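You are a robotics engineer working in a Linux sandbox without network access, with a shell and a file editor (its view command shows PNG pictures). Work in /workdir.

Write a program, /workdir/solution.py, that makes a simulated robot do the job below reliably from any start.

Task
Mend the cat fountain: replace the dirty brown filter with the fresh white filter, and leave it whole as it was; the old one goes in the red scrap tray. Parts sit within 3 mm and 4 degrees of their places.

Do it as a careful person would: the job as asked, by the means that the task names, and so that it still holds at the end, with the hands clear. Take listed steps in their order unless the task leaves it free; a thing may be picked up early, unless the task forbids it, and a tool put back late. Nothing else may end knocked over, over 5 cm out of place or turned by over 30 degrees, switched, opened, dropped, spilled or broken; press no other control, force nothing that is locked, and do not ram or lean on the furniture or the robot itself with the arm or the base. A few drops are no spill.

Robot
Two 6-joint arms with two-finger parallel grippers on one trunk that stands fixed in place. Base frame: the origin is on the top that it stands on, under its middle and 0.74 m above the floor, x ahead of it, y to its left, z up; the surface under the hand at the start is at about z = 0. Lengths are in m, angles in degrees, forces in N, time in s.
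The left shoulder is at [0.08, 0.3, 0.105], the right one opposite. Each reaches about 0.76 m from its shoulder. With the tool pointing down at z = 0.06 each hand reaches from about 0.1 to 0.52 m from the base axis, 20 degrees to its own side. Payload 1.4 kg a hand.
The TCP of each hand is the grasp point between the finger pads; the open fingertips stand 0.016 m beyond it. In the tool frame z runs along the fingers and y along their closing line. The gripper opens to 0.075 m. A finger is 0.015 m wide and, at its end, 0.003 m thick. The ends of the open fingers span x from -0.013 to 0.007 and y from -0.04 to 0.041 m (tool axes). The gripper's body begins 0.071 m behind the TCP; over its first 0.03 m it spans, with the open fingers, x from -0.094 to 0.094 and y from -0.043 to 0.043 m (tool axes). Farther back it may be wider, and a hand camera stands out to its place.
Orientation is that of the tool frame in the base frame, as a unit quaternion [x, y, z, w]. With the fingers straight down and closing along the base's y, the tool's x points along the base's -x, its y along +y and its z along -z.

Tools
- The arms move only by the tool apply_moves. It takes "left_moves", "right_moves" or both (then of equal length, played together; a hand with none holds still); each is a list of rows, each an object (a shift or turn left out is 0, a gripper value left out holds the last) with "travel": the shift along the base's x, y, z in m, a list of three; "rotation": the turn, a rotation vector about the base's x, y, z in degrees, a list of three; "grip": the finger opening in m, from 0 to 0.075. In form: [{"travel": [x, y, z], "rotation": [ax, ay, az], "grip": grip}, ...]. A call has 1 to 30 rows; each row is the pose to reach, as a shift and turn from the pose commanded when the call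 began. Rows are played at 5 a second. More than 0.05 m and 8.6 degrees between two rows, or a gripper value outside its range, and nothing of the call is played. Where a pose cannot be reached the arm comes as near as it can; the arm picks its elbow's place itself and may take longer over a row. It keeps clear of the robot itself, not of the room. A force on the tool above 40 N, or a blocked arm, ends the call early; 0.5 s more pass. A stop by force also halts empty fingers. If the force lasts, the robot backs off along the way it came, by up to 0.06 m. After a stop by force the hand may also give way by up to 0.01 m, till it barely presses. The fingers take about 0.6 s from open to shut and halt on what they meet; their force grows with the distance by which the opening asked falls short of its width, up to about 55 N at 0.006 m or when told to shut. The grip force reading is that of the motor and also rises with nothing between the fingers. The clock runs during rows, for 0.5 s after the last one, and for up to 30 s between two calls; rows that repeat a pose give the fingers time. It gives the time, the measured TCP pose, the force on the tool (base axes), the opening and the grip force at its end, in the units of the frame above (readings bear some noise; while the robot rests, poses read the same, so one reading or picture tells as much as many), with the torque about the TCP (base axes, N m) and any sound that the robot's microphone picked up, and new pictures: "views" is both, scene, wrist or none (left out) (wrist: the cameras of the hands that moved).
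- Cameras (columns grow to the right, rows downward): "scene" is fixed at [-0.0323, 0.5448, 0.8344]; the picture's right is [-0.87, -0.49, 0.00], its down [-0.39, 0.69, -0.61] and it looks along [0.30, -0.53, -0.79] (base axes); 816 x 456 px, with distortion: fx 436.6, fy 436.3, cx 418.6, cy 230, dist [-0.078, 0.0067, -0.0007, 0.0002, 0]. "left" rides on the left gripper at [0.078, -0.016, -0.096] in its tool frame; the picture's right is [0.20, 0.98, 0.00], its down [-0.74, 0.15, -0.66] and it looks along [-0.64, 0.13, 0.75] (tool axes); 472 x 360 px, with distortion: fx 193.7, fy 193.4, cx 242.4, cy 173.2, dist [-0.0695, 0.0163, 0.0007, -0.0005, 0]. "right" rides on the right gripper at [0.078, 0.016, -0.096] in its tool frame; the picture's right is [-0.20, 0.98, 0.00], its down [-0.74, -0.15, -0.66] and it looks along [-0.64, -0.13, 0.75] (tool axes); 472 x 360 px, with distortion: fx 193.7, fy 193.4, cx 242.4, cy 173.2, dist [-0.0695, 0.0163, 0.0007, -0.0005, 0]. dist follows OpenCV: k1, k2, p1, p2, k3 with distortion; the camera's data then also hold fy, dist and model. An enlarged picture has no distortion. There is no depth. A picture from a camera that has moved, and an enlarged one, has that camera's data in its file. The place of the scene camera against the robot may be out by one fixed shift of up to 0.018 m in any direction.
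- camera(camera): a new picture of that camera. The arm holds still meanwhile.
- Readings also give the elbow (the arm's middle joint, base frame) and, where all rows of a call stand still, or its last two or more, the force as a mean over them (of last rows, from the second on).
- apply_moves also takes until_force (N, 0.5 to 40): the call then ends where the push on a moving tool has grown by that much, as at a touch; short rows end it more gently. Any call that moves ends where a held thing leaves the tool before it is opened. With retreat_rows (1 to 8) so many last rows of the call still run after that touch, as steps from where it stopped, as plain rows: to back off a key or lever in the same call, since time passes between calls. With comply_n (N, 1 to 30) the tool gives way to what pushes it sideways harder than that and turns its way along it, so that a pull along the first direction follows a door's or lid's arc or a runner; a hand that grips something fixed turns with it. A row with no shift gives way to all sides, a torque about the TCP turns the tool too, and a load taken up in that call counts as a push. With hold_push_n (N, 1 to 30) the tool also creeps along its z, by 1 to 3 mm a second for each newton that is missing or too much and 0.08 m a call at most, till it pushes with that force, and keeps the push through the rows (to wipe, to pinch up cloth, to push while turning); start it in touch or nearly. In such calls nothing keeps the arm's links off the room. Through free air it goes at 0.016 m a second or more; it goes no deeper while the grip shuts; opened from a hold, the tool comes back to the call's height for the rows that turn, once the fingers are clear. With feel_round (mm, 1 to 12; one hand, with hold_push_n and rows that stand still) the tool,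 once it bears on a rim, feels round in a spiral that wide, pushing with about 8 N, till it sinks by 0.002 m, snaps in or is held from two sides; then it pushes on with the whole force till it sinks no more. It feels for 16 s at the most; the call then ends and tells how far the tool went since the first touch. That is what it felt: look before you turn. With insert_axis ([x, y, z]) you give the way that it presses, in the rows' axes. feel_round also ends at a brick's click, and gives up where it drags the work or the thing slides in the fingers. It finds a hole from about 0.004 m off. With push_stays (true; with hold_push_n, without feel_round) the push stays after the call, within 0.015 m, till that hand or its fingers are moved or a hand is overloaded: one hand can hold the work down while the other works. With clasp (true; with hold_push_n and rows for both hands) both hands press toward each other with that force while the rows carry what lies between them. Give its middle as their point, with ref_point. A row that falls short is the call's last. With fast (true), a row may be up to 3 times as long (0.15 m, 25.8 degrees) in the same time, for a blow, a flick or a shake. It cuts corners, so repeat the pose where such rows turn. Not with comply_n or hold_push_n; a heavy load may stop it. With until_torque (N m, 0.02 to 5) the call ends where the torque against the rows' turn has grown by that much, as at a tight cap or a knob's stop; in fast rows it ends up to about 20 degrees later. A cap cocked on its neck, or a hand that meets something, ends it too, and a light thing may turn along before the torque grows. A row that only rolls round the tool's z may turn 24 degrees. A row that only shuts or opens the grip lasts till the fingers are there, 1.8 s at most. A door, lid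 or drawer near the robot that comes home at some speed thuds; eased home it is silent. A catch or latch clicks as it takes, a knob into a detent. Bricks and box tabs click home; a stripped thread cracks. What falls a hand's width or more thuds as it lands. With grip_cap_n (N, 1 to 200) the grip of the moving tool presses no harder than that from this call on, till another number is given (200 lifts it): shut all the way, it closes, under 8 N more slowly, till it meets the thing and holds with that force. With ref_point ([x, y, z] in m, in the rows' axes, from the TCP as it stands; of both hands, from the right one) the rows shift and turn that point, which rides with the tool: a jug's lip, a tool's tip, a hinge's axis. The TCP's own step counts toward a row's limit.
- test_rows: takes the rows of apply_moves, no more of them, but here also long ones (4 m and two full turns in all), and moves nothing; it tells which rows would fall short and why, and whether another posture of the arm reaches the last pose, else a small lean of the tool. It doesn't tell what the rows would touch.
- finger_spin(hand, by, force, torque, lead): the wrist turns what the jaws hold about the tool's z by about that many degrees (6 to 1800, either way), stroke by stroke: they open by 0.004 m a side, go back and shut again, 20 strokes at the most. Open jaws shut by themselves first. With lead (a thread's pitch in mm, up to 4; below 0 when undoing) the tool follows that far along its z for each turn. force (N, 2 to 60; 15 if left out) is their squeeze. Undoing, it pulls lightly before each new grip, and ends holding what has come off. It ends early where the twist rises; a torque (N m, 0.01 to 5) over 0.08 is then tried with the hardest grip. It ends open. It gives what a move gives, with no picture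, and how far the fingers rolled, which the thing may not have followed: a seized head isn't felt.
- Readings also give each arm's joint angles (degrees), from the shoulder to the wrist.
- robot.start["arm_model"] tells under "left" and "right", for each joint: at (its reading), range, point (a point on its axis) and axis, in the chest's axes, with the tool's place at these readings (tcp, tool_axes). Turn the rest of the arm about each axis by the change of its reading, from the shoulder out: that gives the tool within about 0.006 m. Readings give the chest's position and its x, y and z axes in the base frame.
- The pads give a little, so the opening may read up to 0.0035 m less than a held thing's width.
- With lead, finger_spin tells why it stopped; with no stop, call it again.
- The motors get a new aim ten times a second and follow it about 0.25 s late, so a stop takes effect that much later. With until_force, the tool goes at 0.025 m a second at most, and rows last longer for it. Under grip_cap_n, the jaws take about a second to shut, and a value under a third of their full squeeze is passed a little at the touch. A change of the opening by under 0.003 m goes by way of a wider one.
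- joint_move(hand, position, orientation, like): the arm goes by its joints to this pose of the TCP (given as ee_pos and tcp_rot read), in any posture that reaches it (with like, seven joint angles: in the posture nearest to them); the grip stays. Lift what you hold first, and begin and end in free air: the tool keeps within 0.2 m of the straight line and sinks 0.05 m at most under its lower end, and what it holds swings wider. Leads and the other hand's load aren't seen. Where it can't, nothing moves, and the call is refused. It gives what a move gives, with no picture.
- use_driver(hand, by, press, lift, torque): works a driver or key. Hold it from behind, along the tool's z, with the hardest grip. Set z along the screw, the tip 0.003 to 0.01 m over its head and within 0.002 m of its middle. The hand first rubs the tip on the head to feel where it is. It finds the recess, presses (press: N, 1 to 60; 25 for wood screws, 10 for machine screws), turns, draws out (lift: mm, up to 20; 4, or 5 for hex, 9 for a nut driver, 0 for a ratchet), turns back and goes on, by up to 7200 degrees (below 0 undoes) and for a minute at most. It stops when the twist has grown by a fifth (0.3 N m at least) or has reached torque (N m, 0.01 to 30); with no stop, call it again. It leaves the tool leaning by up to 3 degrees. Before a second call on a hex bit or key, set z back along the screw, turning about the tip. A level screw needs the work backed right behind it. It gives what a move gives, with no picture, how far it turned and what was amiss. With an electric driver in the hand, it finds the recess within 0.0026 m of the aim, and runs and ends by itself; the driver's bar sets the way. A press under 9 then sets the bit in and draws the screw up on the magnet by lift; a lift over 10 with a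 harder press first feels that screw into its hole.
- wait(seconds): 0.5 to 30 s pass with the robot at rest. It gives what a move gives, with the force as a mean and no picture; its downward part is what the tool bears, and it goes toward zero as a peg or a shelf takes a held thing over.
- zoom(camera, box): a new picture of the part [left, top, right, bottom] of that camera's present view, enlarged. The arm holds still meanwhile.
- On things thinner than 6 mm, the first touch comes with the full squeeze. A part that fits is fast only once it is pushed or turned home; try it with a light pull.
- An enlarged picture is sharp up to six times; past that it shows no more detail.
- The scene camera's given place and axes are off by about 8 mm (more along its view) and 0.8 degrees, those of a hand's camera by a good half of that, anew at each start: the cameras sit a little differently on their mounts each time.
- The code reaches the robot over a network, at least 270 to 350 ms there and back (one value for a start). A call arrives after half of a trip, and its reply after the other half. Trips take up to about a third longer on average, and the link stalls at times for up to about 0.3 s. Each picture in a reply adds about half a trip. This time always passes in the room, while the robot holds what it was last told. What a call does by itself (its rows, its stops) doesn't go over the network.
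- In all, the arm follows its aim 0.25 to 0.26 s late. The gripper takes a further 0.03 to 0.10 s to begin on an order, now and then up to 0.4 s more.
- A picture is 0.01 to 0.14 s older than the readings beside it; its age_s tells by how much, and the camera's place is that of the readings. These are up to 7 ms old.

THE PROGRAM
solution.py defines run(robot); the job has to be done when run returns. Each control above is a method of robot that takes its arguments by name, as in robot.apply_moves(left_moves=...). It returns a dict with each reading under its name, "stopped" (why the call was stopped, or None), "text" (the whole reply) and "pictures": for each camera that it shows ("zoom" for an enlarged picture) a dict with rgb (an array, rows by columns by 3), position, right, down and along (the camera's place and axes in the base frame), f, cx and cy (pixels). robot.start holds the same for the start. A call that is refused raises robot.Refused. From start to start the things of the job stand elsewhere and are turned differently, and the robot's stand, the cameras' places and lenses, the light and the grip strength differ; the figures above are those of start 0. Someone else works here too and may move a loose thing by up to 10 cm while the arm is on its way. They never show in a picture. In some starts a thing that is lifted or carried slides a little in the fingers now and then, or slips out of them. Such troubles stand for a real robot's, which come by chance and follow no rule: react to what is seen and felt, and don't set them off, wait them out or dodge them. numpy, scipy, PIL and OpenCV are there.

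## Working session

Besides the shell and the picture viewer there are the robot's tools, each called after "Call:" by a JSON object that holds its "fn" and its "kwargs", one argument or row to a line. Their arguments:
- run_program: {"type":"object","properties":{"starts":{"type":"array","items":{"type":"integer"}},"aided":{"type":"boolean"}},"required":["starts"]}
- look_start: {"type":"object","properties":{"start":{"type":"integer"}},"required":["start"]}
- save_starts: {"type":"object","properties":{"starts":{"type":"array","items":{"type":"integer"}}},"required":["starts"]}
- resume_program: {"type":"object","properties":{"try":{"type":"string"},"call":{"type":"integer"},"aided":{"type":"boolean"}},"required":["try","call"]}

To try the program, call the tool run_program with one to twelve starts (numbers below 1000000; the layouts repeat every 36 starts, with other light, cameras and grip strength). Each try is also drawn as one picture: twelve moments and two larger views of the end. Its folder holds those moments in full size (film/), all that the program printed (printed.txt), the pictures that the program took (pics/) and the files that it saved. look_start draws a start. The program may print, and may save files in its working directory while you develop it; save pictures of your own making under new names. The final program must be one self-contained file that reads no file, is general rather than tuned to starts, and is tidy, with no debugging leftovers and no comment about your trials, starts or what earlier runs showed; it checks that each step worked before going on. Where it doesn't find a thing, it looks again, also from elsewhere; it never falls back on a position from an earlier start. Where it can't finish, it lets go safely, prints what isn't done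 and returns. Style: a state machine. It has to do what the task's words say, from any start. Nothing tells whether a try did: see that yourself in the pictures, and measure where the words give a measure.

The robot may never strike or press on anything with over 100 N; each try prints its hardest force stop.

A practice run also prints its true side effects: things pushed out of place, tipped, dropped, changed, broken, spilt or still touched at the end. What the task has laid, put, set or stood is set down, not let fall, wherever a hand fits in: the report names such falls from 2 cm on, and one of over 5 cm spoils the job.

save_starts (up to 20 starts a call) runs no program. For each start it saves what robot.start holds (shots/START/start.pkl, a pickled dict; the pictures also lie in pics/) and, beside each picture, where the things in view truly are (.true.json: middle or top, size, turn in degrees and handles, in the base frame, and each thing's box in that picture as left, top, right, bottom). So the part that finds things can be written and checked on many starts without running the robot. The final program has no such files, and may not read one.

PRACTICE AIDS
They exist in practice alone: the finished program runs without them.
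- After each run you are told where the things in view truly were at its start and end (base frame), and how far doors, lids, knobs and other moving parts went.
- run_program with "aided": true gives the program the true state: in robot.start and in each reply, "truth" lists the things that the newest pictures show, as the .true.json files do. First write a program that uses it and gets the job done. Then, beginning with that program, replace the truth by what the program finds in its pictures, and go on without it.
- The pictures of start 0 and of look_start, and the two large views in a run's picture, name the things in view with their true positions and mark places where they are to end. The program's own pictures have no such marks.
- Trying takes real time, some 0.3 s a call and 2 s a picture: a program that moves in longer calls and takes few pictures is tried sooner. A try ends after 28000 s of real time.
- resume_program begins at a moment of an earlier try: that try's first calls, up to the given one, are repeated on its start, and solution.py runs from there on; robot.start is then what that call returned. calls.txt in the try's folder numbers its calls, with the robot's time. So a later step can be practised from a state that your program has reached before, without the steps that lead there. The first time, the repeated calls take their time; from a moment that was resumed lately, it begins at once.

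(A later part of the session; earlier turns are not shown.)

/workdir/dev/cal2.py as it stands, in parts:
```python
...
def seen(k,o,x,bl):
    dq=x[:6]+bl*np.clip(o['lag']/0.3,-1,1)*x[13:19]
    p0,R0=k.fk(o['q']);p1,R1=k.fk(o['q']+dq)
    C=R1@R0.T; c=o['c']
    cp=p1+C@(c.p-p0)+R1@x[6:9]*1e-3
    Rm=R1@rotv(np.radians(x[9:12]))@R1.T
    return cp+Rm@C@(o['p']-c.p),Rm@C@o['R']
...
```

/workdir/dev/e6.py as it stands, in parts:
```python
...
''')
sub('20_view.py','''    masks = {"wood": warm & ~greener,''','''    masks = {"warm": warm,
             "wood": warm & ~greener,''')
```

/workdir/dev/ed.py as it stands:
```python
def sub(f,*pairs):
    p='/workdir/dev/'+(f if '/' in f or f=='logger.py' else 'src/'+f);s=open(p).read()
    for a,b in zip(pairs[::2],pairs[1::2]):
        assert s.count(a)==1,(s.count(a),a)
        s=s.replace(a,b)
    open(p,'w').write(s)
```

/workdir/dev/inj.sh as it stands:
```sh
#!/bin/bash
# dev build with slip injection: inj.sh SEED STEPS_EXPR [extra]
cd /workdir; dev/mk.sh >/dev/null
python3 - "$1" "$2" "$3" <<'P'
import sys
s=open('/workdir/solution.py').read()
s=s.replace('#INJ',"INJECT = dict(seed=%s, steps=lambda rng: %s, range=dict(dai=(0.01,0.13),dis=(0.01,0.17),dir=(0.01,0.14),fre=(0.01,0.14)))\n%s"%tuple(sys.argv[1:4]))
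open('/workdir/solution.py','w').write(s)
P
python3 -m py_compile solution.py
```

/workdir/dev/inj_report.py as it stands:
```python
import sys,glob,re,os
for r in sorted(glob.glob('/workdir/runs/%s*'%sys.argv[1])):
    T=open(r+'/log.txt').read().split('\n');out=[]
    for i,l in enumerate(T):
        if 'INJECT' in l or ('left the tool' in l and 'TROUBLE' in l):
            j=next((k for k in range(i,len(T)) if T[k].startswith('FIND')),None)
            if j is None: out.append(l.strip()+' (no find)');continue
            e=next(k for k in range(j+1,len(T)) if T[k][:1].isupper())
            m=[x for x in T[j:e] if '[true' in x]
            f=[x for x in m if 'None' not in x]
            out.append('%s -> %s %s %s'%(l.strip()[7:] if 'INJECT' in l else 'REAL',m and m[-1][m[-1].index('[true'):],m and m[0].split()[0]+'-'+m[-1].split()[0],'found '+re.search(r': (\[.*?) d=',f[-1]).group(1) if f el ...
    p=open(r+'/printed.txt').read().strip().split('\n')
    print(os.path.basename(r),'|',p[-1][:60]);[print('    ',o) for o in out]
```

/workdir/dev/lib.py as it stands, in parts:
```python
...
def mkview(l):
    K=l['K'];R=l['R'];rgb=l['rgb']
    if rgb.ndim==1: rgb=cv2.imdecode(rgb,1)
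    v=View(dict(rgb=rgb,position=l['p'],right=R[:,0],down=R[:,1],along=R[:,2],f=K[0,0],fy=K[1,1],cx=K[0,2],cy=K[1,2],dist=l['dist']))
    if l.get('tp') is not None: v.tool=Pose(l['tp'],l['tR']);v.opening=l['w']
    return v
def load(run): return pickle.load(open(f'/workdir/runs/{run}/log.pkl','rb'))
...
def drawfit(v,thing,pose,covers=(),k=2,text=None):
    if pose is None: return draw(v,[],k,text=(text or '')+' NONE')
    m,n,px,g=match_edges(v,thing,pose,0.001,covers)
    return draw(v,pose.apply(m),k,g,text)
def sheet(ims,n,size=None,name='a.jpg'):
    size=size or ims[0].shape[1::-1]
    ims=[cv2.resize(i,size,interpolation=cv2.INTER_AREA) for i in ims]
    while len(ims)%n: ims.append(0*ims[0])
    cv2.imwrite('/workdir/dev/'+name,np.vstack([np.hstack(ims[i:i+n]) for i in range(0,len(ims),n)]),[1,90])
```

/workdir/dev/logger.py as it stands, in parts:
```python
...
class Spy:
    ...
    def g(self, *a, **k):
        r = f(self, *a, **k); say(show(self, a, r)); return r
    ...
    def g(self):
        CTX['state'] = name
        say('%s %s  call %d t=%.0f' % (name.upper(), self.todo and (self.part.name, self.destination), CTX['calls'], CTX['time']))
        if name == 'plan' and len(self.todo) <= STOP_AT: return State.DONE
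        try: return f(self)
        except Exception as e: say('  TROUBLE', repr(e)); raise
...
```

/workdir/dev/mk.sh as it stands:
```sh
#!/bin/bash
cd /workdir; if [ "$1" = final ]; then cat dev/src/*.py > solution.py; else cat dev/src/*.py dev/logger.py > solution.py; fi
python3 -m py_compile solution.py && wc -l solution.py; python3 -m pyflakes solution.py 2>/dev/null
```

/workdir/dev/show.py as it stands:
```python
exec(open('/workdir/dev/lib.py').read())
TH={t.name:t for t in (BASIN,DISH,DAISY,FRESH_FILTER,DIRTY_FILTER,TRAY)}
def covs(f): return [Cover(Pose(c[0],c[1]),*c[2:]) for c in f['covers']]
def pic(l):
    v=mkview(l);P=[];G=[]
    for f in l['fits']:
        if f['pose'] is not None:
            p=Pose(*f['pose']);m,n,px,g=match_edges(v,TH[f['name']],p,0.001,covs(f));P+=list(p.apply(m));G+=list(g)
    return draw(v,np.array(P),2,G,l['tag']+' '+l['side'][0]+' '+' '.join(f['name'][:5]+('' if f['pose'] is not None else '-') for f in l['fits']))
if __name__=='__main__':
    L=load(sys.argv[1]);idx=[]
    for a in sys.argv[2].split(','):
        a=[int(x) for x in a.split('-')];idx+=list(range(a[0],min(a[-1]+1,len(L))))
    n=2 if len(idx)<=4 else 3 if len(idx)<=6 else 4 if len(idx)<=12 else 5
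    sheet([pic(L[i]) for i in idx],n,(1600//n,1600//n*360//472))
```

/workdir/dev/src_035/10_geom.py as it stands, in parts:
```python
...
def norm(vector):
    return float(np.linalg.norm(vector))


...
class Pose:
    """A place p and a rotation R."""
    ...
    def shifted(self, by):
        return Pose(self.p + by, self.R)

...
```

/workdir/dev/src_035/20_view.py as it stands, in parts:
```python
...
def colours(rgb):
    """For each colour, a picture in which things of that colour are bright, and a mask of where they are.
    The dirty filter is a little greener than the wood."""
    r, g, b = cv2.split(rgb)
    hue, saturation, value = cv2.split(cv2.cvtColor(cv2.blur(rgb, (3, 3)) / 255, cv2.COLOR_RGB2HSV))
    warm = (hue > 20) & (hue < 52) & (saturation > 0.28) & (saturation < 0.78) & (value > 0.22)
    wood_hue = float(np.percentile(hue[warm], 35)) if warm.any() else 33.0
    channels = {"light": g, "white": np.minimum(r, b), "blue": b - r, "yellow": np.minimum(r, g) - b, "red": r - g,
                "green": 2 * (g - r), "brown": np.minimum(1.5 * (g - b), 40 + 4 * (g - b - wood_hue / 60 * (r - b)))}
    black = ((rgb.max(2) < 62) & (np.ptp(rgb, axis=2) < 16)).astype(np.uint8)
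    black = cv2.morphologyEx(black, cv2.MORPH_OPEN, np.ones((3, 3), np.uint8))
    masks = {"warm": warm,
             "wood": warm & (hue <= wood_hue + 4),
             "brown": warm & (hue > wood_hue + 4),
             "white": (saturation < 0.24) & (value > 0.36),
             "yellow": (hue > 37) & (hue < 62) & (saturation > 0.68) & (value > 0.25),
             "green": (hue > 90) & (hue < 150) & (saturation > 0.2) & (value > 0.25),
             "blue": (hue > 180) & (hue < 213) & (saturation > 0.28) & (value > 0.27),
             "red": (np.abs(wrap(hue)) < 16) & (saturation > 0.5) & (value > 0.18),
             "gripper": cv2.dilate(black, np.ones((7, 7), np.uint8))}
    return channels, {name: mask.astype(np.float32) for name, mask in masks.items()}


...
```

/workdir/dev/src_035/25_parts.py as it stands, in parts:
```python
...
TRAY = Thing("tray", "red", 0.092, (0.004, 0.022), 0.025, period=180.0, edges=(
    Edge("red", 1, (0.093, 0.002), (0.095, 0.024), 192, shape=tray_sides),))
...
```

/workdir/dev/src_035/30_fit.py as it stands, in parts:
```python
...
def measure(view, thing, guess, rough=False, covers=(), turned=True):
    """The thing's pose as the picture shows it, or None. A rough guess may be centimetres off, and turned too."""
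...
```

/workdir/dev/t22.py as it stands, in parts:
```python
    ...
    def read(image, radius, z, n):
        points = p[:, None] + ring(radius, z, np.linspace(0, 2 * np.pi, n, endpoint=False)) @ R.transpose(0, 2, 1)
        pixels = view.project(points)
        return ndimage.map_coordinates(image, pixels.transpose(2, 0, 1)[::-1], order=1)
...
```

```bash
cd /workdir/dev; python3 - <<'P'
from ed import sub
sub('20_view.py','''    The dirty filter is a little greener than the wood."""''','''    The dirty filter is a little greener than the wood; red is capped so that the tray's own shading makes no edges."""''',
'''    channels = {"light": g, "white": np.minimum(r, b), "blue": b - r, "yellow": np.minimum(r, g) - b, "red": r - g,
                "green": 2 * (g - r), "brown": np.minimum(1.5 * (g - b), 40 + 4 * (g - b - wood_hue / 60 * (r - b)))}
''','''    channels = {"light": g, "white": np.minimum(r, b), "blue": b - r, "yellow": np.minimum(r, g) - b,
                "green": 2 * (g - r), "red": np.minimum(r - 1.7 * g, 25),
                "brown": np.minimum(1.5 * (g - b), 40 + 4 * (g - b - wood_hue / 60 * (r - b)))}
''')
P
cat > t45.py <<'P'
__name__='x';exec(open('/workdir/dev/show.py').read())
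C=Counter();D=[];seen=set();W=[];E=[]
for d in sorted(glob.glob('/workdir/runs/0*_start*'))[::-1]:
    run=os.path.basename(d); st=run.split('_')[1]
    if int(run[:3])<13 or st in seen or not os.path.exists(d+'/log.pkl'): continue
    L=load(run)
    if len(L)<50: continue
    seen.add(st)
    for i,l in enumerate(L):
        fs=[f for f in l['fits'] if f['name']=='tray' and l['tag'].split()[1]!='centre']
        if not fs: continue
        v=mkview(l); r,g,b=cv2.split(v.rgb)
        if v.masks['wood'].sum()>2000: W.append(np.percentile((g/r.clip(1))[v.masks['wood']>0],5))
        for f in fs:
            p=measure(v,TRAY,Pose(*f['guess']),f['rough'],covs(f));o=f['pose'] and Pose(*f['pose'])
            C[bool(o),bool(p)]+=1
            if o and not p: print('LOST',run,i,l['tag'],f['rough'])
            if o and p:
                dd=(p.p-o.p)*1e3; D.append(dd)
                if norm(dd[:2])>4: print('moved',run,i,l['tag'],f['rough'],dd,'yaw %.0f %.0f'%(o.yaw,p.yaw))
print(len(seen),C,'shift mean',np.mean(D,0),'std',np.std(D,0),'wood g/r 5%',np.round(np.percentile(W,[0,1,50]),2).tolist())
P
time python3 t45.py
```

```text
moved 035_start1003 22 22 survey True [-4.7 -2.4  2.2] yaw 21 21
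moved 035_start1002 54 54 aim False [-1.4 -4.8  2.6] yaw 54 54
moved 020_start139 23 23 survey True [-4.4 -2.2  2.1] yaw 21 21
moved 020_start139 55 55 aim False [-6.6 -9.3  4.1] yaw 21 20
moved 019_start120 52 52 aim False [3.  8.7 1.2] yaw 71 71
moved 016_start107 63 63 set_down True [28.  -0.9 -9.9] yaw 175 -95
moved 016_start103 22 22 survey True [-5.  -2.5  2.5] yaw 21 21
LOST 016_start103 54 54 aim True
moved 014_start31 23 23 survey True [-4.7 -2.3  2.4] yaw 20 21
moved 014_start31 55 55 aim False [-5.8 -8.3  3.6] yaw 20 20
moved 013_start69 25 25 survey True [ 31.3   2.2 -23.7] yaw 14 105
moved 013_start69 59 59 aim True [-10.9  -2.8   0.8] yaw 104 104
moved 013_start65 60 60 aim False [-1.3 -4.2  2.8] yaw 111 111
moved 013_start65 70 70 aim False [-1.3 -4.2  2.8] yaw 111 111
moved 013_start65 78 78 aim True [-12.2  -4.8   0.9] yaw -69 111
101 Counter({(True, True): 412, (False, True): 16, (False, False): 14, (True, False): 1}) shift mean [-0.6 -0.2  1.5] std [2.4 1.1 1.5] wood g/r 5% [0.59, 0.62, 0.67]
real	3m24.367s
user	3m9.405s
sys	0m3.312s
```

```bash
cd /workdir/dev; cat > t46.py <<'P'
__name__='x';exec(open('/workdir/dev/show.py').read())
ims=[]
for run,i in (('020_start139',55),('019_start120',52),('016_start107',63),('016_start103',54),('013_start69',25),('013_start69',59),('013_start65',78),('035_start1003',22)):
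    l=load(run)[i];v=mkview(l);f=[f for f in l['fits'] if f['name']=='tray'][-1]
    p=measure(v,TRAY,Pose(*f['guess']),f['rough'],covs(f));o=Pose(*f['pose']);t=(l.get('truth') or {}).get('red scrap tray')
    print(run,i,'old',o.p*1e3,round(o.yaw),'new',p and (p.p*1e3,round(p.yaw)),'true',t and (t['centre'],t['yaw']))
    ims.append(drawfit(v,TRAY,p,covs(f),text=run[4:]+' %d'%i))
sheet(ims,4,(400,305))
P
python3 t46.py
```

```text
020_start139 55 old [526.6 457.4  -5.2] 21 new (array([520. , 448.1,  -1.2]), 20) true ([0.518, 0.462, 0.013], -158.0)
019_start120 52 old [223.4 396.5  -4.2] 71 new (array([226.4, 405.3,  -3. ]), 71) true ([0.251, 0.393, 0.013], -112.0)
016_start107 63 old [191.  261.4   7.7] 175 new (array([218.9, 260.5,  -2.2]), -95) true None
016_start103 54 old [519.6 463.5  -0.8] 110 new None true None
013_start69 25 old [234.  257.1  23.1] 14 new (array([265.3, 259.3,  -0.5]), 105) true ([0.256, 0.264, 0.013], -74.0)
013_start69 59 old [275.8 260.7  -1.3] 104 new (array([265. , 257.9,  -0.6]), 104) true ([0.256, 0.264, 0.013], -74.0)
013_start65 78 old [282.8 343.7  -0.3] -69 new (array([270.6, 338.9,   0.6]), 111) true ([0.274, 0.334, 0.013], -68.0)
035_start1003 22 old [524.  452.    0.7] 21 new (array([519.3, 449.6,   2.8]), 21) true ([0.518, 0.462, 0.013], -158.0)
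```

View /workdir/dev/a.jpg

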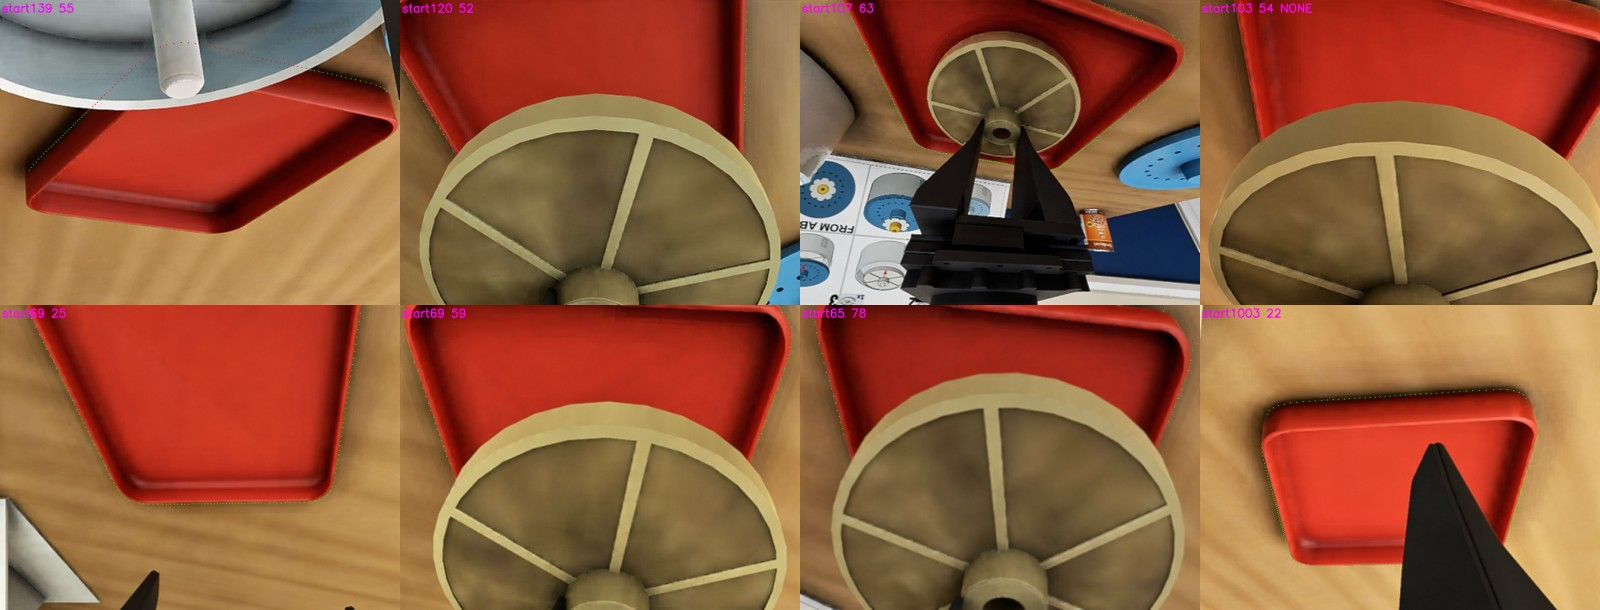

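```bash
cd /workdir/dev; cat > t47.py <<'P'
__name__='x';exec(open('/workdir/dev/show.py').read())
CH={'0..25':lambda r,g,b:np.clip(r-1.7*g,0,25),
    '5..30':lambda r,g,b:np.clip(r-1.7*g,5,30),
    '-8..30':lambda r,g,b:np.clip(r-1.7*g,-8,30)}
items=pickle.load(open('tray_items.pkl','rb'))
rng=np.random.default_rng(0); jit=rng.normal(0,0.003,(len(items),2,3))*[1,1,0.3]
ex=[(load(run)[i],run,i) for run,i in (('020_start139',55),('035_start1003',22),('014_start31',55),('035_start1002',54))]
ims=[]
for name,ch in CH.items():
    E=[];none=0
    for (run,i,l,f,true),J in zip(items,jit):
        v=mkview(l); v.channels['red']=ch(*cv2.split(v.rgb)).astype(np.float32); g=Pose(*f['guess'])
        for j in (0*J[0],*J):
            p=measure(v,TRAY,g.shifted(j),True,covs(f),False)
            if p: E.append(np.r_[((p.p-g.p)[:2]-true),p.p[2]-g.p[2]]*1e3)
            else: none+=1
    E=np.array(E); n=np.linalg.norm(E[:,:2],axis=1)
    print(name,len(E),'none',none,'mean',E.mean(0),'std',E.std(0),'pct',np.percentile(n,[50,90,99,100]),'>3:',(n>3).sum())
    for l,run,i in ex:
        v=mkview(l); v.channels['red']=ch(*cv2.split(v.rgb)).astype(np.float32);f=[f for f in l['fits'] if f['name']=='tray'][-1]
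        p=measure(v,TRAY,Pose(*f['guess']),f['rough'],covs(f)); print('   ',run,i,p and (p.p-f['pose'][0])*1e3); ims.append(drawfit(v,TRAY,p,covs(f),text=name))
sheet(ims,4,(400,305))
P
time python3 t47.py
```

```text
0..25 357 none 0 mean [-0.3  0.4 -0.7] std [0.8 0.7 0.7] pct [1.  2.  2.4 2.4] >3: 0
    020_start139 55 [-6.1 -8.5  3.4]
    035_start1003 22 [-4.  -2.2  1.4]
    014_start31 55 [-5.3 -7.4  2.9]
    035_start1002 54 [-1.3 -4.5  2.2]
5..30 357 none 0 mean [-0.1  0.4 -0.8] std [1.2 0.7 0.7] pct [0.9 1.9 5.5 9.4] >3: 6
    020_start139 55 [-5.6 -8.   3.2]
    035_start1003 22 [-3.5 -1.9  1.1]
    014_start31 55 [-4.8 -6.8  2.7]
    035_start1002 54 [-1.  -1.6  0.4]
-8..30 357 none 0 mean [-0.2  0.4 -0.6] std [1.2 0.8 0.7] pct [1.  2.  5.7 9.4] >3: 6
    020_start139 55 [-5.7 -8.1  3.3]
    035_start1003 22 [-4.  -2.2  1.5]
    014_start31 55 [-4.9 -7.   2.8]
    035_start1002 54 [-1.  -1.5  0.4]
real	2m20.822s
user	2m18.442s
sys	0m0.777s
```

```bash
cd /workdir/dev; grep "tray" ../runs/020_start139/log.txt | grep "#" | cut -c1-130; cat > t48.py <<'P'
__name__='x';exec(open('/workdir/dev/show.py').read())
CH={'5..30':lambda r,g,b:np.clip(r-1.7*g,5,30),
    '0..20':lambda r,g,b:2*np.clip(r-1.7*g,0,20),
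    '0..15':lambda r,g,b:2*np.clip(r-1.7*g,0,15),
    '1.6 0..20':lambda r,g,b:2*np.clip(r-1.6*g,0,20)}
items=pickle.load(open('tray_items.pkl','rb'))
rng=np.random.default_rng(0); jit=rng.normal(0,0.003,(len(items),2,3))*[1,1,0.3]
ims=[]
for name,ch in CH.items():
    E=[];none=0;bad=set()
    for (run,i,l,f,true),J in zip(items,jit):
        v=mkview(l); v.channels['red']=ch(*cv2.split(v.rgb)).astype(np.float32); g=Pose(*f['guess'])
        for j in (0*J[0],*J):
            p=measure(v,TRAY,g.shifted(j),True,covs(f),False)
            if p: E.append(np.r_[((p.p-g.p)[:2]-true),p.p[2]-g.p[2]]*1e3)
            else: none+=1
            if p and norm(E[-1][:2])>3 and (run,i) not in bad:
                bad.add((run,i))
                if len(ims)<8:
                    ims.append(drawfit(v,TRAY,p,covs(f),text=name)); v.rgb=np.repeat(v.channels['red'][...,None]*8,3,2).clip(0,255); ims.append(drawfit(v,TRAY,p,covs(f)))
    E=np.array(E); n=np.linalg.norm(E[:,:2],axis=1)
    print(name,len(E),'none',none,'mean',E.mean(0),'std',E.std(0),'pct',np.percentile(n,[50,90,99,100]),'>3:',(n>3).sum(),bad)
sheet(ims,4,(400,305))
P
time python3 t48.py
```

```text
   #23 l tray~: [526.1 450.9   0.6] tilt 0.2 yaw 20.6 d=[10.1  6.9  0.6]  [true [518, 462] z 0 tilt 0 yaw -158.0]
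   #54 l tray: None guess [526.1 450.9   0. ]  [true [518, 462] z 0 tilt 0 yaw -158.0]
   #54 l tray~: None guess [526.1 450.9   0. ]  [true [518, 462] z 0 tilt 0 yaw -158.0]
   #55 r tray: [526.6 457.4  -5.2] tilt 0.4 yaw 20.8 d=[ 0.4  6.5 -5.2]  [true [518, 462] z 0 tilt 0 yaw -158.0]
   #59 l tray~: [521.9 451.3   1.5] tilt 0.7 yaw 20.3 d=[-11.2  -6.8  -0.2]  [true [519, 462] z 0 tilt 0 yaw -158.0]
   #61 l tray~: [521.4 453.1   1.5] tilt 0.8 yaw 20.4 d=[-2.3  0.9 -2.6]  [true [519, 462] z 0 tilt 0 yaw -158.0]
   #63 l tray~: [520.8 454.2   1.3] tilt 0.9 yaw 20.6 d=[-1.3 -0.4 -1.9]  [true [519, 462] z 0 tilt 0 yaw -158.0]
   #65 l tray: [522.1 453.1   1.6] tilt 0.9 yaw 20.5 d=[ 1.2 -1.1  1.6]  [true [519, 462] z 0 tilt 0 yaw -158.0]
   #122 l tray: [521.7 453.5   0.6] tilt 0.9 yaw 20.6 d=[-0.4  0.4  0.6]  [true [519, 462] z 0 tilt 0 yaw -158.0]
5..30 357 none 0 mean [-0.1  0.4 -0.8] std [1.2 0.7 0.7] pct [0.9 1.9 5.5 9.4] >3: 6 {('039_start2031', 59), ('035_start1009', 56), ('019_start121', 59), ('035_start1003', 61)}
0..20 357 none 0 mean [-0.3  0.4 -0.6] std [0.9 0.7 0.7] pct [1.  2.  2.5 2.5] >3: 0 set()
0..15 357 none 0 mean [-0.4  0.4 -0.6] std [0.9 0.7 0.7] pct [1.  2.  2.5 2.6] >3: 0 set()
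1.6 0..20 357 none 0 mean [-0.4  0.3 -0.4] std [0.9 0.8 0.7] pct [1.1 2.  2.5 2.6] >3: 0 set()
real	2m43.316s
user	2m42.407s
sys	0m0.743s
```

View /workdir/dev/a.jpg

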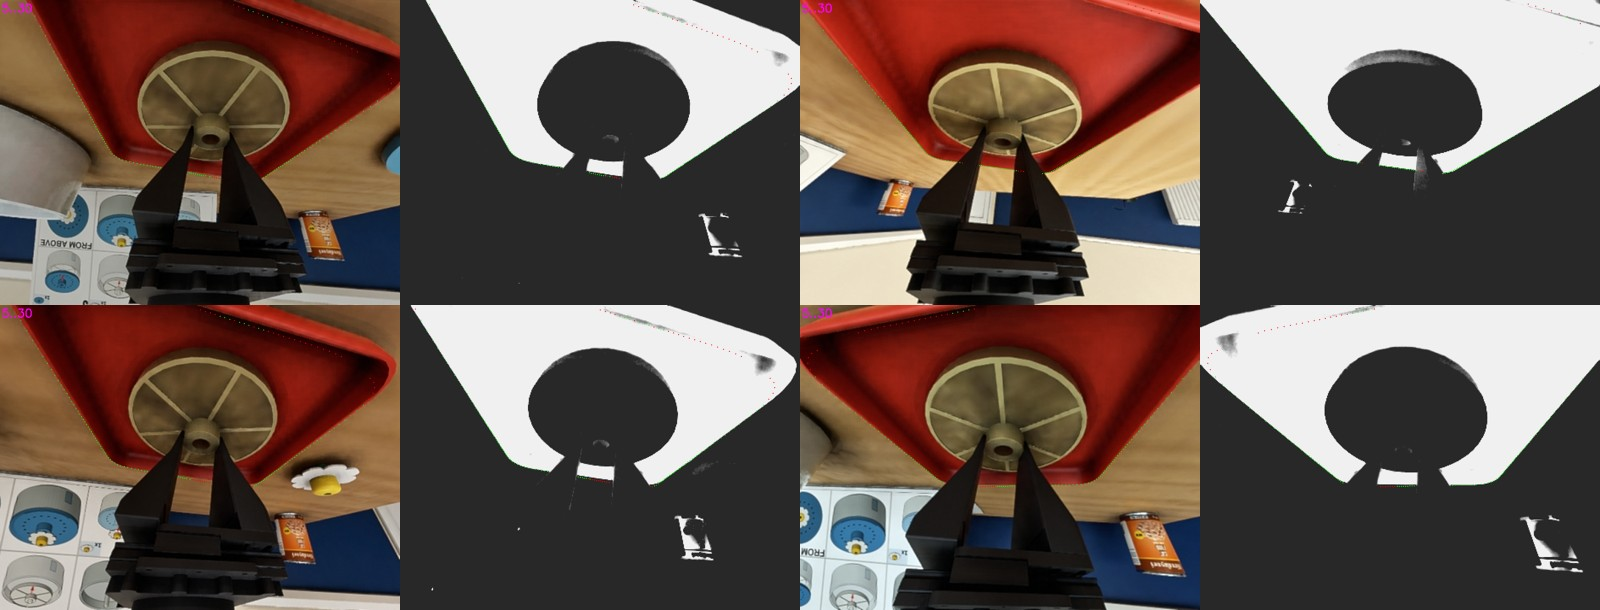

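```bash
cd /workdir/dev; python3 - <<'P'
from ed import sub
sub('20_view.py','''np.minimum(r - 1.7 * g, 25)''','''2 * np.clip(r - 1.7 * g, 0, 18)''',
'''red is capped so that the tray's own shading makes no edges."""''','''red is clipped so that shading in the tray makes no edges."""''')
P
python3 t45.py | tail -4; rm -rf src_040; cp -r src src_040; ./mk.sh final; python3 lint.py; md5sum ../solution.py
```

```text
moved 013_start65 60 60 aim False [-1.2 -4.2  2.4] yaw 111 111
moved 013_start65 70 70 aim False [-1.2 -4.3  2.5] yaw 111 111
moved 013_start65 78 78 aim True [-12.   -4.7   0.6] yaw -69 111
101 Counter({(True, True): 412, (False, True): 17, (False, False): 13, (True, False): 1}) shift mean [-0.6 -0.2  1.1] std [1.9 1.2 1.4] wood g/r 5% [0.59, 0.62, 0.67]
1651 solution.py
unused global run
undefined set()
4a3c1e0a03f52a232d504b27b21d877e  ../solution.py
```

Call:
{"fn": "run_program", "kwargs": {
  "starts": [2044,2045,2046,2047,2048,2049,2050,2051,2052,2053,2054,2055]
}}

```text
start 2044: the program ran to its end; ended at 622 s after 374 calls; force stops 0; side effects: none; picture: runs/040_start2044/film.png
truly, at the start (base frame, m): fountain basin middle [0.245, 0.063, 0.063], turned -82.0 degrees; fresh white filter middle [0.228, -0.143, 0.013], turned -12.0 degrees; blue fountain dish middle [0.245, 0.063, 0.095], turned -82.0 degrees; daisy spout middle [0.245, 0.063, 0.13], turned -82.0 degrees; scrap tray top [0.283, 0.281, 0.004], turned -87.0 degrees; red scrap tray middle [0.283, 0.281, 0.013], turned -87.0 degrees; leaflet middle [0.539, 0.157, 0.133], turned -97.0 degrees; can of pet food middle [0.65, 0.63, 0.055], turned -82.0 degrees
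truly, at the end (base frame, m): fountain basin middle [0.245, 0.063, 0.063], turned -82.0 degrees; blue fountain dish middle [0.244, 0.063, 0.095], turned -82.0 degrees; daisy spout middle [0.245, 0.063, 0.13], turned -82.0 degrees; dirty brown filter middle [0.281, 0.282, 0.017], turned -34.0 degrees; scrap tray top [0.283, 0.281, 0.004], turned -87.0 degrees; red scrap tray middle [0.283, 0.281, 0.013], turned -87.0 degrees; leaflet middle [0.539, 0.157, 0.133], turned -97.0 degrees
The fountain is whole, with the fresh filter in it; the dirty one lies in the tray.

start 2045: the program ran to its end; ended at 679 s after 433 calls; force stops 0; side effects: none; picture: runs/040_start2045/film.png
truly, at the start (base frame, m): fountain basin middle [0.314, 0.013, 0.063], turned -92.0 degrees; fresh white filter middle [0.439, -0.253, 0.013], turned -3.0 degrees; blue fountain dish middle [0.314, 0.013, 0.095], turned -92.0 degrees; daisy spout middle [0.314, 0.013, 0.13], turned -92.0 degrees; scrap tray top [0.274, 0.334, 0.004], turned -68.0 degrees; red scrap tray middle [0.274, 0.334, 0.013], turned -68.0 degrees; leaflet middle [0.582, 0.161, 0.133], turned -105.0 degrees; can of pet food middle [0.65, 0.63, 0.055], turned -82.0 degrees
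truly, at the end (base frame, m): fountain basin middle [0.314, 0.013, 0.063], turned -92.0 degrees; blue fountain dish middle [0.315, 0.013, 0.095], turned -92.0 degrees; daisy spout middle [0.314, 0.013, 0.13], turned -93.0 degrees; dirty brown filter middle [0.275, 0.334, 0.017], turned -32.0 degrees; scrap tray top [0.275, 0.334, 0.004], turned -68.0 degrees; red scrap tray middle [0.275, 0.334, 0.013], turned -68.0 degrees; leaflet middle [0.582, 0.161, 0.133], turned -105.0 degrees
LIFT: the right arm was stopped (stopped in row 11 (right hand): the held thing left the tool; the commanded pose is now the measured one)
The fountain is whole, with the fresh filter in it; the dirty one lies in the tray.

start 2046: the program ran to its end; ended at 653 s after 410 calls; force stops 0; side effects: none; picture: runs/040_start2046/film.png
truly, at the start (base frame, m): fountain basin middle [0.271, 0.039, 0.063], turned -77.0 degrees; fresh white filter middle [0.307, -0.196, 0.013], turned 78.0 degrees; blue fountain dish middle [0.271, 0.039, 0.095], turned -77.0 degrees; daisy spout middle [0.271, 0.039, 0.13], turned -77.0 degrees; red scrap tray middle [0.26, 0.343, 0.013], turned -126.0 degrees; leaflet middle [0.567, 0.108, 0.133], turned -104.0 degrees
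truly, at the end (base frame, m): fountain basin middle [0.271, 0.039, 0.063], turned -77.0 degrees; blue fountain dish middle [0.27, 0.039, 0.095], turned -77.0 degrees; daisy spout middle [0.271, 0.039, 0.13], turned -77.0 degrees; dirty brown filter middle [0.259, 0.344, 0.017], turned -3.0 degrees; scrap tray top [0.26, 0.343, 0.004], turned -126.0 degrees; red scrap tray middle [0.26, 0.343, 0.013], turned -126.0 degrees; leaflet middle [0.567, 0.108, 0.133], turned -104.0 degrees
GRASP: the fresh filter has moved
The fountain is whole, with the fresh filter in it; the dirty one lies in the tray.

start 2047: the program ran to its end; ended at 662 s after 441 calls; force stops 0; side effects: none; picture: runs/040_start2047/film.png
truly, at the start (base frame, m): fountain basin middle [0.374, 0.211, 0.063], turned -120.0 degrees; fresh white filter middle [0.208, 0.078, 0.013], turned -139.0 degrees; blue fountain dish middle [0.374, 0.211, 0.095], turned -120.0 degrees; daisy spout middle [0.374, 0.211, 0.13], turned -120.0 degrees; scrap tray top [0.518, 0.462, 0.004], turned -158.0 degrees; red scrap tray middle [0.518, 0.462, 0.013], turned -158.0 degrees; leaflet middle [0.677, 0.094, 0.133], turned -148.0 degrees
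truly, at the end (base frame, m): fountain basin middle [0.374, 0.211, 0.063], turned -120.0 degrees; blue fountain dish middle [0.372, 0.212, 0.095], turned -120.0 degrees; daisy spout middle [0.374, 0.211, 0.13], turned -120.0 degrees; dirty brown filter middle [0.522, 0.463, 0.017], turned -84.0 degrees; scrap tray top [0.519, 0.462, 0.004], turned -158.0 degrees; red scrap tray middle [0.519, 0.462, 0.013], turned -158.0 degrees
The fountain is whole, with the fresh filter in it; the dirty one lies in the tray.

start 2048: the program ran to its end; ended at 703 s after 431 calls; force stops 0; side effects: none; picture: runs/040_start2048/film.png
truly, at the start (base frame, m): fountain basin middle [0.356, 0.193, 0.063], turned -84.0 degrees; fresh white filter middle [0.132, 0.12, 0.013], turned -115.0 degrees; blue fountain dish middle [0.356, 0.193, 0.095], turned -84.0 degrees; daisy spout middle [0.356, 0.193, 0.13], turned -84.0 degrees; scrap tray top [0.237, 0.442, 0.004], turned -100.0 degrees; red scrap tray middle [0.237, 0.442, 0.013], turned -100.0 degrees; leaflet middle [0.613, 0.109, 0.133], turned -90.0 degrees
truly, at the end (base frame, m): fountain basin middle [0.356, 0.193, 0.063], turned -84.0 degrees; blue fountain dish middle [0.357, 0.194, 0.095], turned -84.0 degrees; daisy spout middle [0.356, 0.193, 0.13], turned -84.0 degrees; dirty brown filter middle [0.238, 0.444, 0.017], turned -30.0 degrees; scrap tray top [0.237, 0.442, 0.004], turned -100.0 degrees; red scrap tray middle [0.237, 0.442, 0.013], turned -100.0 degrees; leaflet middle [0.613, 0.109, 0.133], turned -90.0 degrees
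LIFT: the left arm was stopped (stopped in row 9 (left hand): the held thing left the tool; the commanded pose is now the measured one)
The fountain is whole, with the fresh filter in it; the dirty one lies in the tray.

start 2049: the program ran to its end; ended at 639 s after 394 calls; force stops 0; side effects: none; picture: runs/040_start2049/film.png
truly, at the start (base frame, m): fountain basin middle [0.214, -0.001, 0.063], turned -58.0 degrees; fresh white filter middle [0.226, -0.246, 0.013], turned -114.0 degrees; blue fountain dish middle [0.214, -0.001, 0.095], turned -58.0 degrees; daisy spout middle [0.214, -0.001, 0.13], turned -58.0 degrees; red scrap tray middle [0.256, 0.264, 0.013], turned -74.0 degrees; leaflet middle [0.564, -0.104, 0.133], turned -72.0 degrees; can of pet food middle [0.65, 0.58, 0.055], turned -82.0 degrees
truly, at the end (base frame, m): fountain basin middle [0.214, -0.001, 0.063], turned -58.0 degrees; blue fountain dish middle [0.214, -0.001, 0.095], turned -58.0 degrees; daisy spout middle [0.214, -0.001, 0.13], turned -58.0 degrees; dirty brown filter middle [0.257, 0.264, 0.017], turned 2.0 degrees; scrap tray top [0.256, 0.264, 0.004], turned -74.0 degrees; red scrap tray middle [0.256, 0.264, 0.013], turned -74.0 degrees; leaflet middle [0.564, -0.104, 0.133], turned -72.0 degrees
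The fountain is whole, with the fresh filter in it; the dirty one lies in the tray.

start 2050: the program ran to its end; ended at 901 s after 588 calls; force stops 0; side effects: none; picture: runs/040_start2050/film.png
truly, at the start (base frame, m): fountain basin middle [0.33, -0.032, 0.063], turned -145.0 degrees; fresh white filter middle [0.324, -0.276, 0.013], turned 140.0 degrees; blue fountain dish middle [0.33, -0.032, 0.095], turned -145.0 degrees; daisy spout middle [0.33, -0.032, 0.13], turned -145.0 degrees; scrap tray top [0.297, 0.246, 0.004], turned -103.0 degrees; red scrap tray middle [0.297, 0.246, 0.013], turned -103.0 degrees; leaflet middle [0.582, 0.052, 0.133], turned -90.0 degrees; can of pet food middle [0.65, 0.58, 0.055], turned -82.0 degrees
truly, at the end (base frame, m): fountain basin middle [0.329, -0.032, 0.063], turned -145.0 degrees; blue fountain dish middle [0.33, -0.033, 0.095], turned -145.0 degrees; daisy spout middle [0.329, -0.032, 0.13], turned 170.0 degrees; dirty brown filter middle [0.298, 0.247, 0.017], turned -105.0 degrees; scrap tray top [0.297, 0.246, 0.004], turned -103.0 degrees; red scrap tray middle [0.297, 0.246, 0.013], turned -103.0 degrees; leaflet middle [0.582, 0.052, 0.133], turned -90.0 degrees
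GRASP: the fresh filter has moved
CARRY: the right arm was stopped (stopped in row 24 (right hand): the held thing left the tool; the commanded pose is now the measured one)
LIFT: the left arm was stopped (stopped in row 18 (left hand): the held thing left the tool; the commanded pose is now the measured one)
The fountain is whole, with the fresh filter in it; the dirty one lies in the tray.

start 2051: the program ran to its end; ended at 654 s after 424 calls; force stops 0; side effects: none; picture: runs/040_start2051/film.png
truly, at the start (base frame, m): fountain basin middle [0.238, 0.007, 0.063], turned -97.0 degrees; fresh white filter middle [0.241, -0.275, 0.013], turned 66.0 degrees; blue fountain dish middle [0.238, 0.007, 0.095], turned -97.0 degrees; daisy spout middle [0.238, 0.007, 0.13], turned -97.0 degrees; scrap tray top [0.243, 0.252, 0.004], turned -97.0 degrees; red scrap tray middle [0.243, 0.252, 0.013], turned -97.0 degrees; leaflet middle [0.527, 0.064, 0.133], turned -98.0 degrees; can of pet food middle [0.65, 0.58, 0.055], turned -82.0 degrees
truly, at the end (base frame, m): fountain basin middle [0.237, 0.007, 0.063], turned -97.0 degrees; blue fountain dish middle [0.236, 0.007, 0.095], turned -97.0 degrees; daisy spout middle [0.237, 0.007, 0.13], turned -96.0 degrees; dirty brown filter middle [0.243, 0.254, 0.017], turned -29.0 degrees; scrap tray top [0.243, 0.252, 0.004], turned -97.0 degrees; red scrap tray middle [0.243, 0.252, 0.013], turned -97.0 degrees; leaflet middle [0.527, 0.064, 0.133], turned -98.0 degrees
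The fountain is whole, with the fresh filter in it; the dirty one lies in the tray.

start 2052: the program ran to its end; ended at 616 s after 397 calls; force stops 0; side effects: none; picture: runs/040_start2052/film.png
truly, at the start (base frame, m): fountain basin middle [0.285, -0.052, 0.063], turned -140.0 degrees; fresh white filter middle [0.374, -0.279, 0.013], turned -178.0 degrees; blue fountain dish middle [0.285, -0.052, 0.095], turned -140.0 degrees; daisy spout middle [0.285, -0.052, 0.13], turned -140.0 degrees; scrap tray top [0.267, 0.284, 0.004], turned -68.0 degrees; red scrap tray middle [0.267, 0.284, 0.013], turned -68.0 degrees; leaflet middle [0.622, 0.014, 0.133], turned -88.0 degrees; can of pet food middle [0.65, 0.58, 0.055], turned -82.0 degrees
truly, at the end (base frame, m): fountain basin middle [0.285, -0.052, 0.063], turned -140.0 degrees; blue fountain dish middle [0.285, -0.052, 0.095], turned -140.0 degrees; daisy spout middle [0.285, -0.052, 0.13], turned -141.0 degrees; dirty brown filter middle [0.266, 0.283, 0.017], turned -76.0 degrees; scrap tray top [0.267, 0.284, 0.004], turned -68.0 degrees; red scrap tray middle [0.267, 0.284, 0.013], turned -68.0 degrees
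GRASP: the dish has moved
The fountain is whole, with the fresh filter in it; the dirty one lies in the tray.

start 2053: the program ran to its end; ended at 664 s after 425 calls; force stops 0; side effects: none; picture: runs/040_start2053/film.png
truly, at the start (base frame, m): fountain basin middle [0.306, -0.006, 0.063], turned -64.0 degrees; fresh white filter middle [0.26, -0.307, 0.013], turned 177.0 degrees; blue fountain dish middle [0.306, -0.006, 0.095], turned -64.0 degrees; daisy spout middle [0.306, -0.006, 0.13], turned -64.0 degrees; scrap tray top [0.326, 0.287, 0.004], turned -93.0 degrees; red scrap tray middle [0.326, 0.287, 0.013], turned -93.0 degrees; leaflet middle [0.634, 0.024, 0.133], turned -90.0 degrees; can of pet food middle [0.65, 0.58, 0.055], turned -82.0 degrees
truly, at the end (base frame, m): fountain basin middle [0.306, -0.006, 0.063], turned -65.0 degrees; blue fountain dish middle [0.307, -0.007, 0.095], turned -65.0 degrees; daisy spout middle [0.306, -0.006, 0.13], turned -65.0 degrees; dirty brown filter middle [0.324, 0.289, 0.017], turned -14.0 degrees; scrap tray top [0.326, 0.287, 0.004], turned -93.0 degrees; red scrap tray middle [0.326, 0.287, 0.013], turned -93.0 degrees
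GRASP: the fresh filter has moved
The fountain is whole, with the fresh filter in it; the dirty one lies in the tray.

start 2054: the program ran to its end; ended at 602 s after 371 calls; force stops 0; side effects: none; picture: runs/040_start2054/film.png
truly, at the start (base frame, m): fountain basin middle [0.235, 0.0, 0.063], turned -84.0 degrees; fresh white filter middle [0.397, -0.202, 0.013], turned -127.0 degrees; blue fountain dish middle [0.235, 0.0, 0.095], turned -84.0 degrees; daisy spout middle [0.235, 0.0, 0.13], turned -84.0 degrees; scrap tray top [0.262, 0.26, 0.004], turned -56.0 degrees; red scrap tray middle [0.262, 0.26, 0.013], turned -56.0 degrees; leaflet middle [0.609, 0.079, 0.133], turned -90.0 degrees; can of pet food middle [0.65, 0.58, 0.055], turned -82.0 degrees
truly, at the end (base frame, m): fountain basin middle [0.235, 0.0, 0.063], turned -84.0 degrees; blue fountain dish middle [0.235, 0.001, 0.095], turned -84.0 degrees; daisy spout middle [0.235, 0.0, 0.13], turned -84.0 degrees; dirty brown filter middle [0.263, 0.261, 0.017], turned -24.0 degrees; scrap tray top [0.263, 0.261, 0.004], turned -56.0 degrees; red scrap tray middle [0.263, 0.261, 0.013], turned -56.0 degrees; leaflet middle [0.609, 0.079, 0.133], turned -90.0 degrees
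The fountain is whole, with the fresh filter in it; the dirty one lies in the tray.

start 2055: the program ran to its end; ended at 604 s after 386 calls; force stops 0; side effects: none; picture: runs/040_start2055/film.png
truly, at the start (base frame, m): fountain basin middle [0.298, 0.027, 0.063], turned -97.0 degrees; fresh white filter middle [0.294, -0.253, 0.013], turned -120.0 degrees; blue fountain dish middle [0.298, 0.027, 0.095], turned -97.0 degrees; daisy spout middle [0.298, 0.027, 0.13], turned -97.0 degrees; scrap tray top [0.365, 0.263, 0.004], turned -95.0 degrees; red scrap tray middle [0.365, 0.263, 0.013], turned -95.0 degrees; leaflet middle [0.604, -0.009, 0.133], turned -95.0 degrees; can of pet food middle [0.65, 0.58, 0.055], turned -82.0 degrees
truly, at the end (base frame, m): fountain basin middle [0.298, 0.027, 0.063], turned -97.0 degrees; blue fountain dish middle [0.299, 0.027, 0.095], turned -97.0 degrees; daisy spout middle [0.298, 0.027, 0.13], turned -97.0 degrees; dirty brown filter middle [0.364, 0.263, 0.017], turned -53.0 degrees; scrap tray top [0.365, 0.263, 0.004], turned -95.0 degrees; red scrap tray middle [0.365, 0.263, 0.013], turned -95.0 degrees
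The fountain is whole, with the fresh filter in it; the dirty one lies in the tray.
```

```bash
cd /workdir/dev; cp ../solution.py sol_final_040.py; ./inj.sh 1 "[int(rng.choice([4,4,3]))]" "INJECT['stop']=1; MOST_TROUBLES=4; INJECT['range'].update(dir=(0.048,0.08),fre=(0.055,0.095))"; tail -3 ../solution.py
```

```text
        job.run()
    except Exception: say(traceback.format_exc()); raise
    finally: say('END call %d t=%.0f pictures %d' % (CTX['calls'], CTX['time'], len(LOG))); pickle.dump(LOG, open('log.pkl', 'wb'))
```

Call:
{"fn": "run_program", "kwargs": {
  "starts": [0,10,7],
  "aided": true
}}

```text
start 0: the program ran to its end; ended at 449 s after 309 calls; force stops 0; side effects: none; picture: runs/041_start0/film.png
truly, at the start (base frame, m): fountain basin middle [0.285, -0.052, 0.063], turned -140.0 degrees; fresh white filter middle [0.374, -0.279, 0.013], turned -178.0 degrees; blue fountain dish middle [0.285, -0.052, 0.095], turned -140.0 degrees; daisy spout middle [0.285, -0.052, 0.13], turned -140.0 degrees; scrap tray top [0.267, 0.284, 0.004], turned -68.0 degrees; red scrap tray middle [0.267, 0.284, 0.013], turned -68.0 degrees; leaflet middle [0.622, 0.014, 0.133], turned -88.0 degrees; can of pet food middle [0.65, 0.58, 0.055], turned -82.0 degrees
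truly, at the end (base frame, m): fountain basin middle [0.28, -0.043, 0.063], turned -140.0 degrees; fresh white filter middle [0.374, -0.279, 0.013], turned -178.0 degrees; blue fountain dish middle [0.313, -0.499, 0.015], turned 136.0 degrees; daisy spout middle [0.113, -0.587, 0.018], turned 95.0 degrees; dirty brown filter middle [0.266, 0.285, 0.017], turned -77.0 degrees; scrap tray top [0.267, 0.284, 0.004], turned -68.0 degrees; red scrap tray middle [0.267, 0.284, 0.013], turned -68.0 degrees
CARRY: the dirty filter slipped out of the fingers
LIFT: the dirty filter slipped out of the fingers

start 10: the program ran to its end; ended at 624 s after 378 calls; force stops 0; side effects: none; picture: runs/041_start10/film.png
truly, at the start (base frame, m): fountain basin middle [0.296, 0.016, 0.063], turned -64.0 degrees; fresh white filter middle [0.27, -0.285, 0.013], turned -35.0 degrees; blue fountain dish middle [0.296, 0.016, 0.095], turned -64.0 degrees; daisy spout middle [0.296, 0.016, 0.13], turned -64.0 degrees; scrap tray top [0.257, 0.345, 0.004], turned -103.0 degrees; red scrap tray middle [0.257, 0.345, 0.013], turned -103.0 degrees; leaflet middle [0.579, -0.059, 0.133], turned -88.0 degrees; can of pet food middle [0.65, 0.63, 0.055], turned -82.0 degrees
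truly, at the end (base frame, m): fountain basin middle [0.296, 0.017, 0.063], turned -64.0 degrees; fresh white filter middle [0.296, 0.017, 0.069], turned 56.0 degrees; blue fountain dish middle [0.118, 0.595, 0.015], turned 60.0 degrees; daisy spout middle [0.307, 0.533, 0.018], turned 27.0 degrees; dirty brown filter middle [0.256, 0.347, 0.017], turned -3.0 degrees; scrap tray top [0.257, 0.345, 0.004], turned -103.0 degrees; red scrap tray middle [0.257, 0.345, 0.013], turned -103.0 degrees; leaflet middle [0.579, -0.059, 0.133], turned -88.0 degrees
CARRY: the fresh filter slipped out of the fingers

start 7: the program ran to its end; ended at 288 s after 176 calls; force stops 0; side effects: none; picture: runs/041_start7/film.png
truly, at the start (base frame, m): fountain basin middle [0.231, -0.033, 0.063], turned -84.0 degrees; fresh white filter middle [0.304, -0.261, 0.013], turned 76.0 degrees; blue fountain dish middle [0.231, -0.033, 0.095], turned -84.0 degrees; daisy spout middle [0.231, -0.033, 0.13], turned -84.0 degrees; scrap tray top [0.294, 0.297, 0.004], turned -120.0 degrees; red scrap tray middle [0.294, 0.297, 0.013], turned -120.0 degrees; leaflet middle [0.598, -0.006, 0.133], turned -83.0 degrees; can of pet food middle [0.65, 0.58, 0.055], turned -82.0 degrees
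truly, at the end (base frame, m): fountain basin middle [0.231, -0.032, 0.063], turned -84.0 degrees; fresh white filter middle [0.307, -0.263, 0.013], turned 77.0 degrees; blue fountain dish middle [0.194, -0.208, 0.021], turned -111.0 degrees; daisy spout middle [0.207, -0.411, 0.018], turned 152.0 degrees; dirty brown filter middle [0.231, -0.032, 0.069], turned -84.0 degrees; scrap tray top [0.294, 0.297, 0.004], turned -120.0 degrees; red scrap tray middle [0.294, 0.297, 0.013], turned -120.0 degrees
CARRY: the right arm was stopped (stopped in row 9 (right hand): the held thing left the tool; the commanded pose is now the measured one)
CARRY: the right arm was stopped (stopped in row 13 (right hand): the held thing left the tool; the commanded pose is now the measured one)
LIFT: the right arm was stopped (it fell short)
LIFT: the right arm was stopped (it fell short)
LIFT: the right arm was stopped (it fell short)
LIFT: the right arm was stopped (it fell short)
Not done: dish aside; dirty filter into the tray; fresh filter onto the pipe; dish onto the pipe; daisy onto the pipe
```

```bash
cd /workdir/dev; cp sol_final_040.py ../solution.py; md5sum ../solution.py; python3 inj_report.py 041 | cut -c1-260
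```

```text
4a3c1e0a03f52a232d504b27b21d877e  ../solution.py
041_start0 | LIFT: the dirty filter slipped out of the fingers
     dirty filter d=0.057 -> [true [284, -52] z 56 tilt 0 yaw -141.0] #55-#63 found [294.8 -52.1  53.4] tilt 0.4 yaw 37.2
041_start10 | CARRY: the fresh filter slipped out of the fingers
     fresh filter d=0.059 -> [true [276, -91] z -27 tilt 74 yaw 5.0] #69-#83 found [278.5 -84.8  58.1] tilt 74.1 yaw -27.2
041_start7 | Not done: dish aside; dirty filter into the tray; fresh filt
     REAL -> [true [207, -411] z 0 tilt 0 yaw 152.0] #34-#38 found [ 220.7 -411.4    8.4] tilt 1.0 yaw -160.4
     REAL -> [true [197, -173] z -6 tilt 34 yaw -105.0] #47-#49 found [ 205.4 -165.1   44.5] tilt 33.7 yaw -42.7
```

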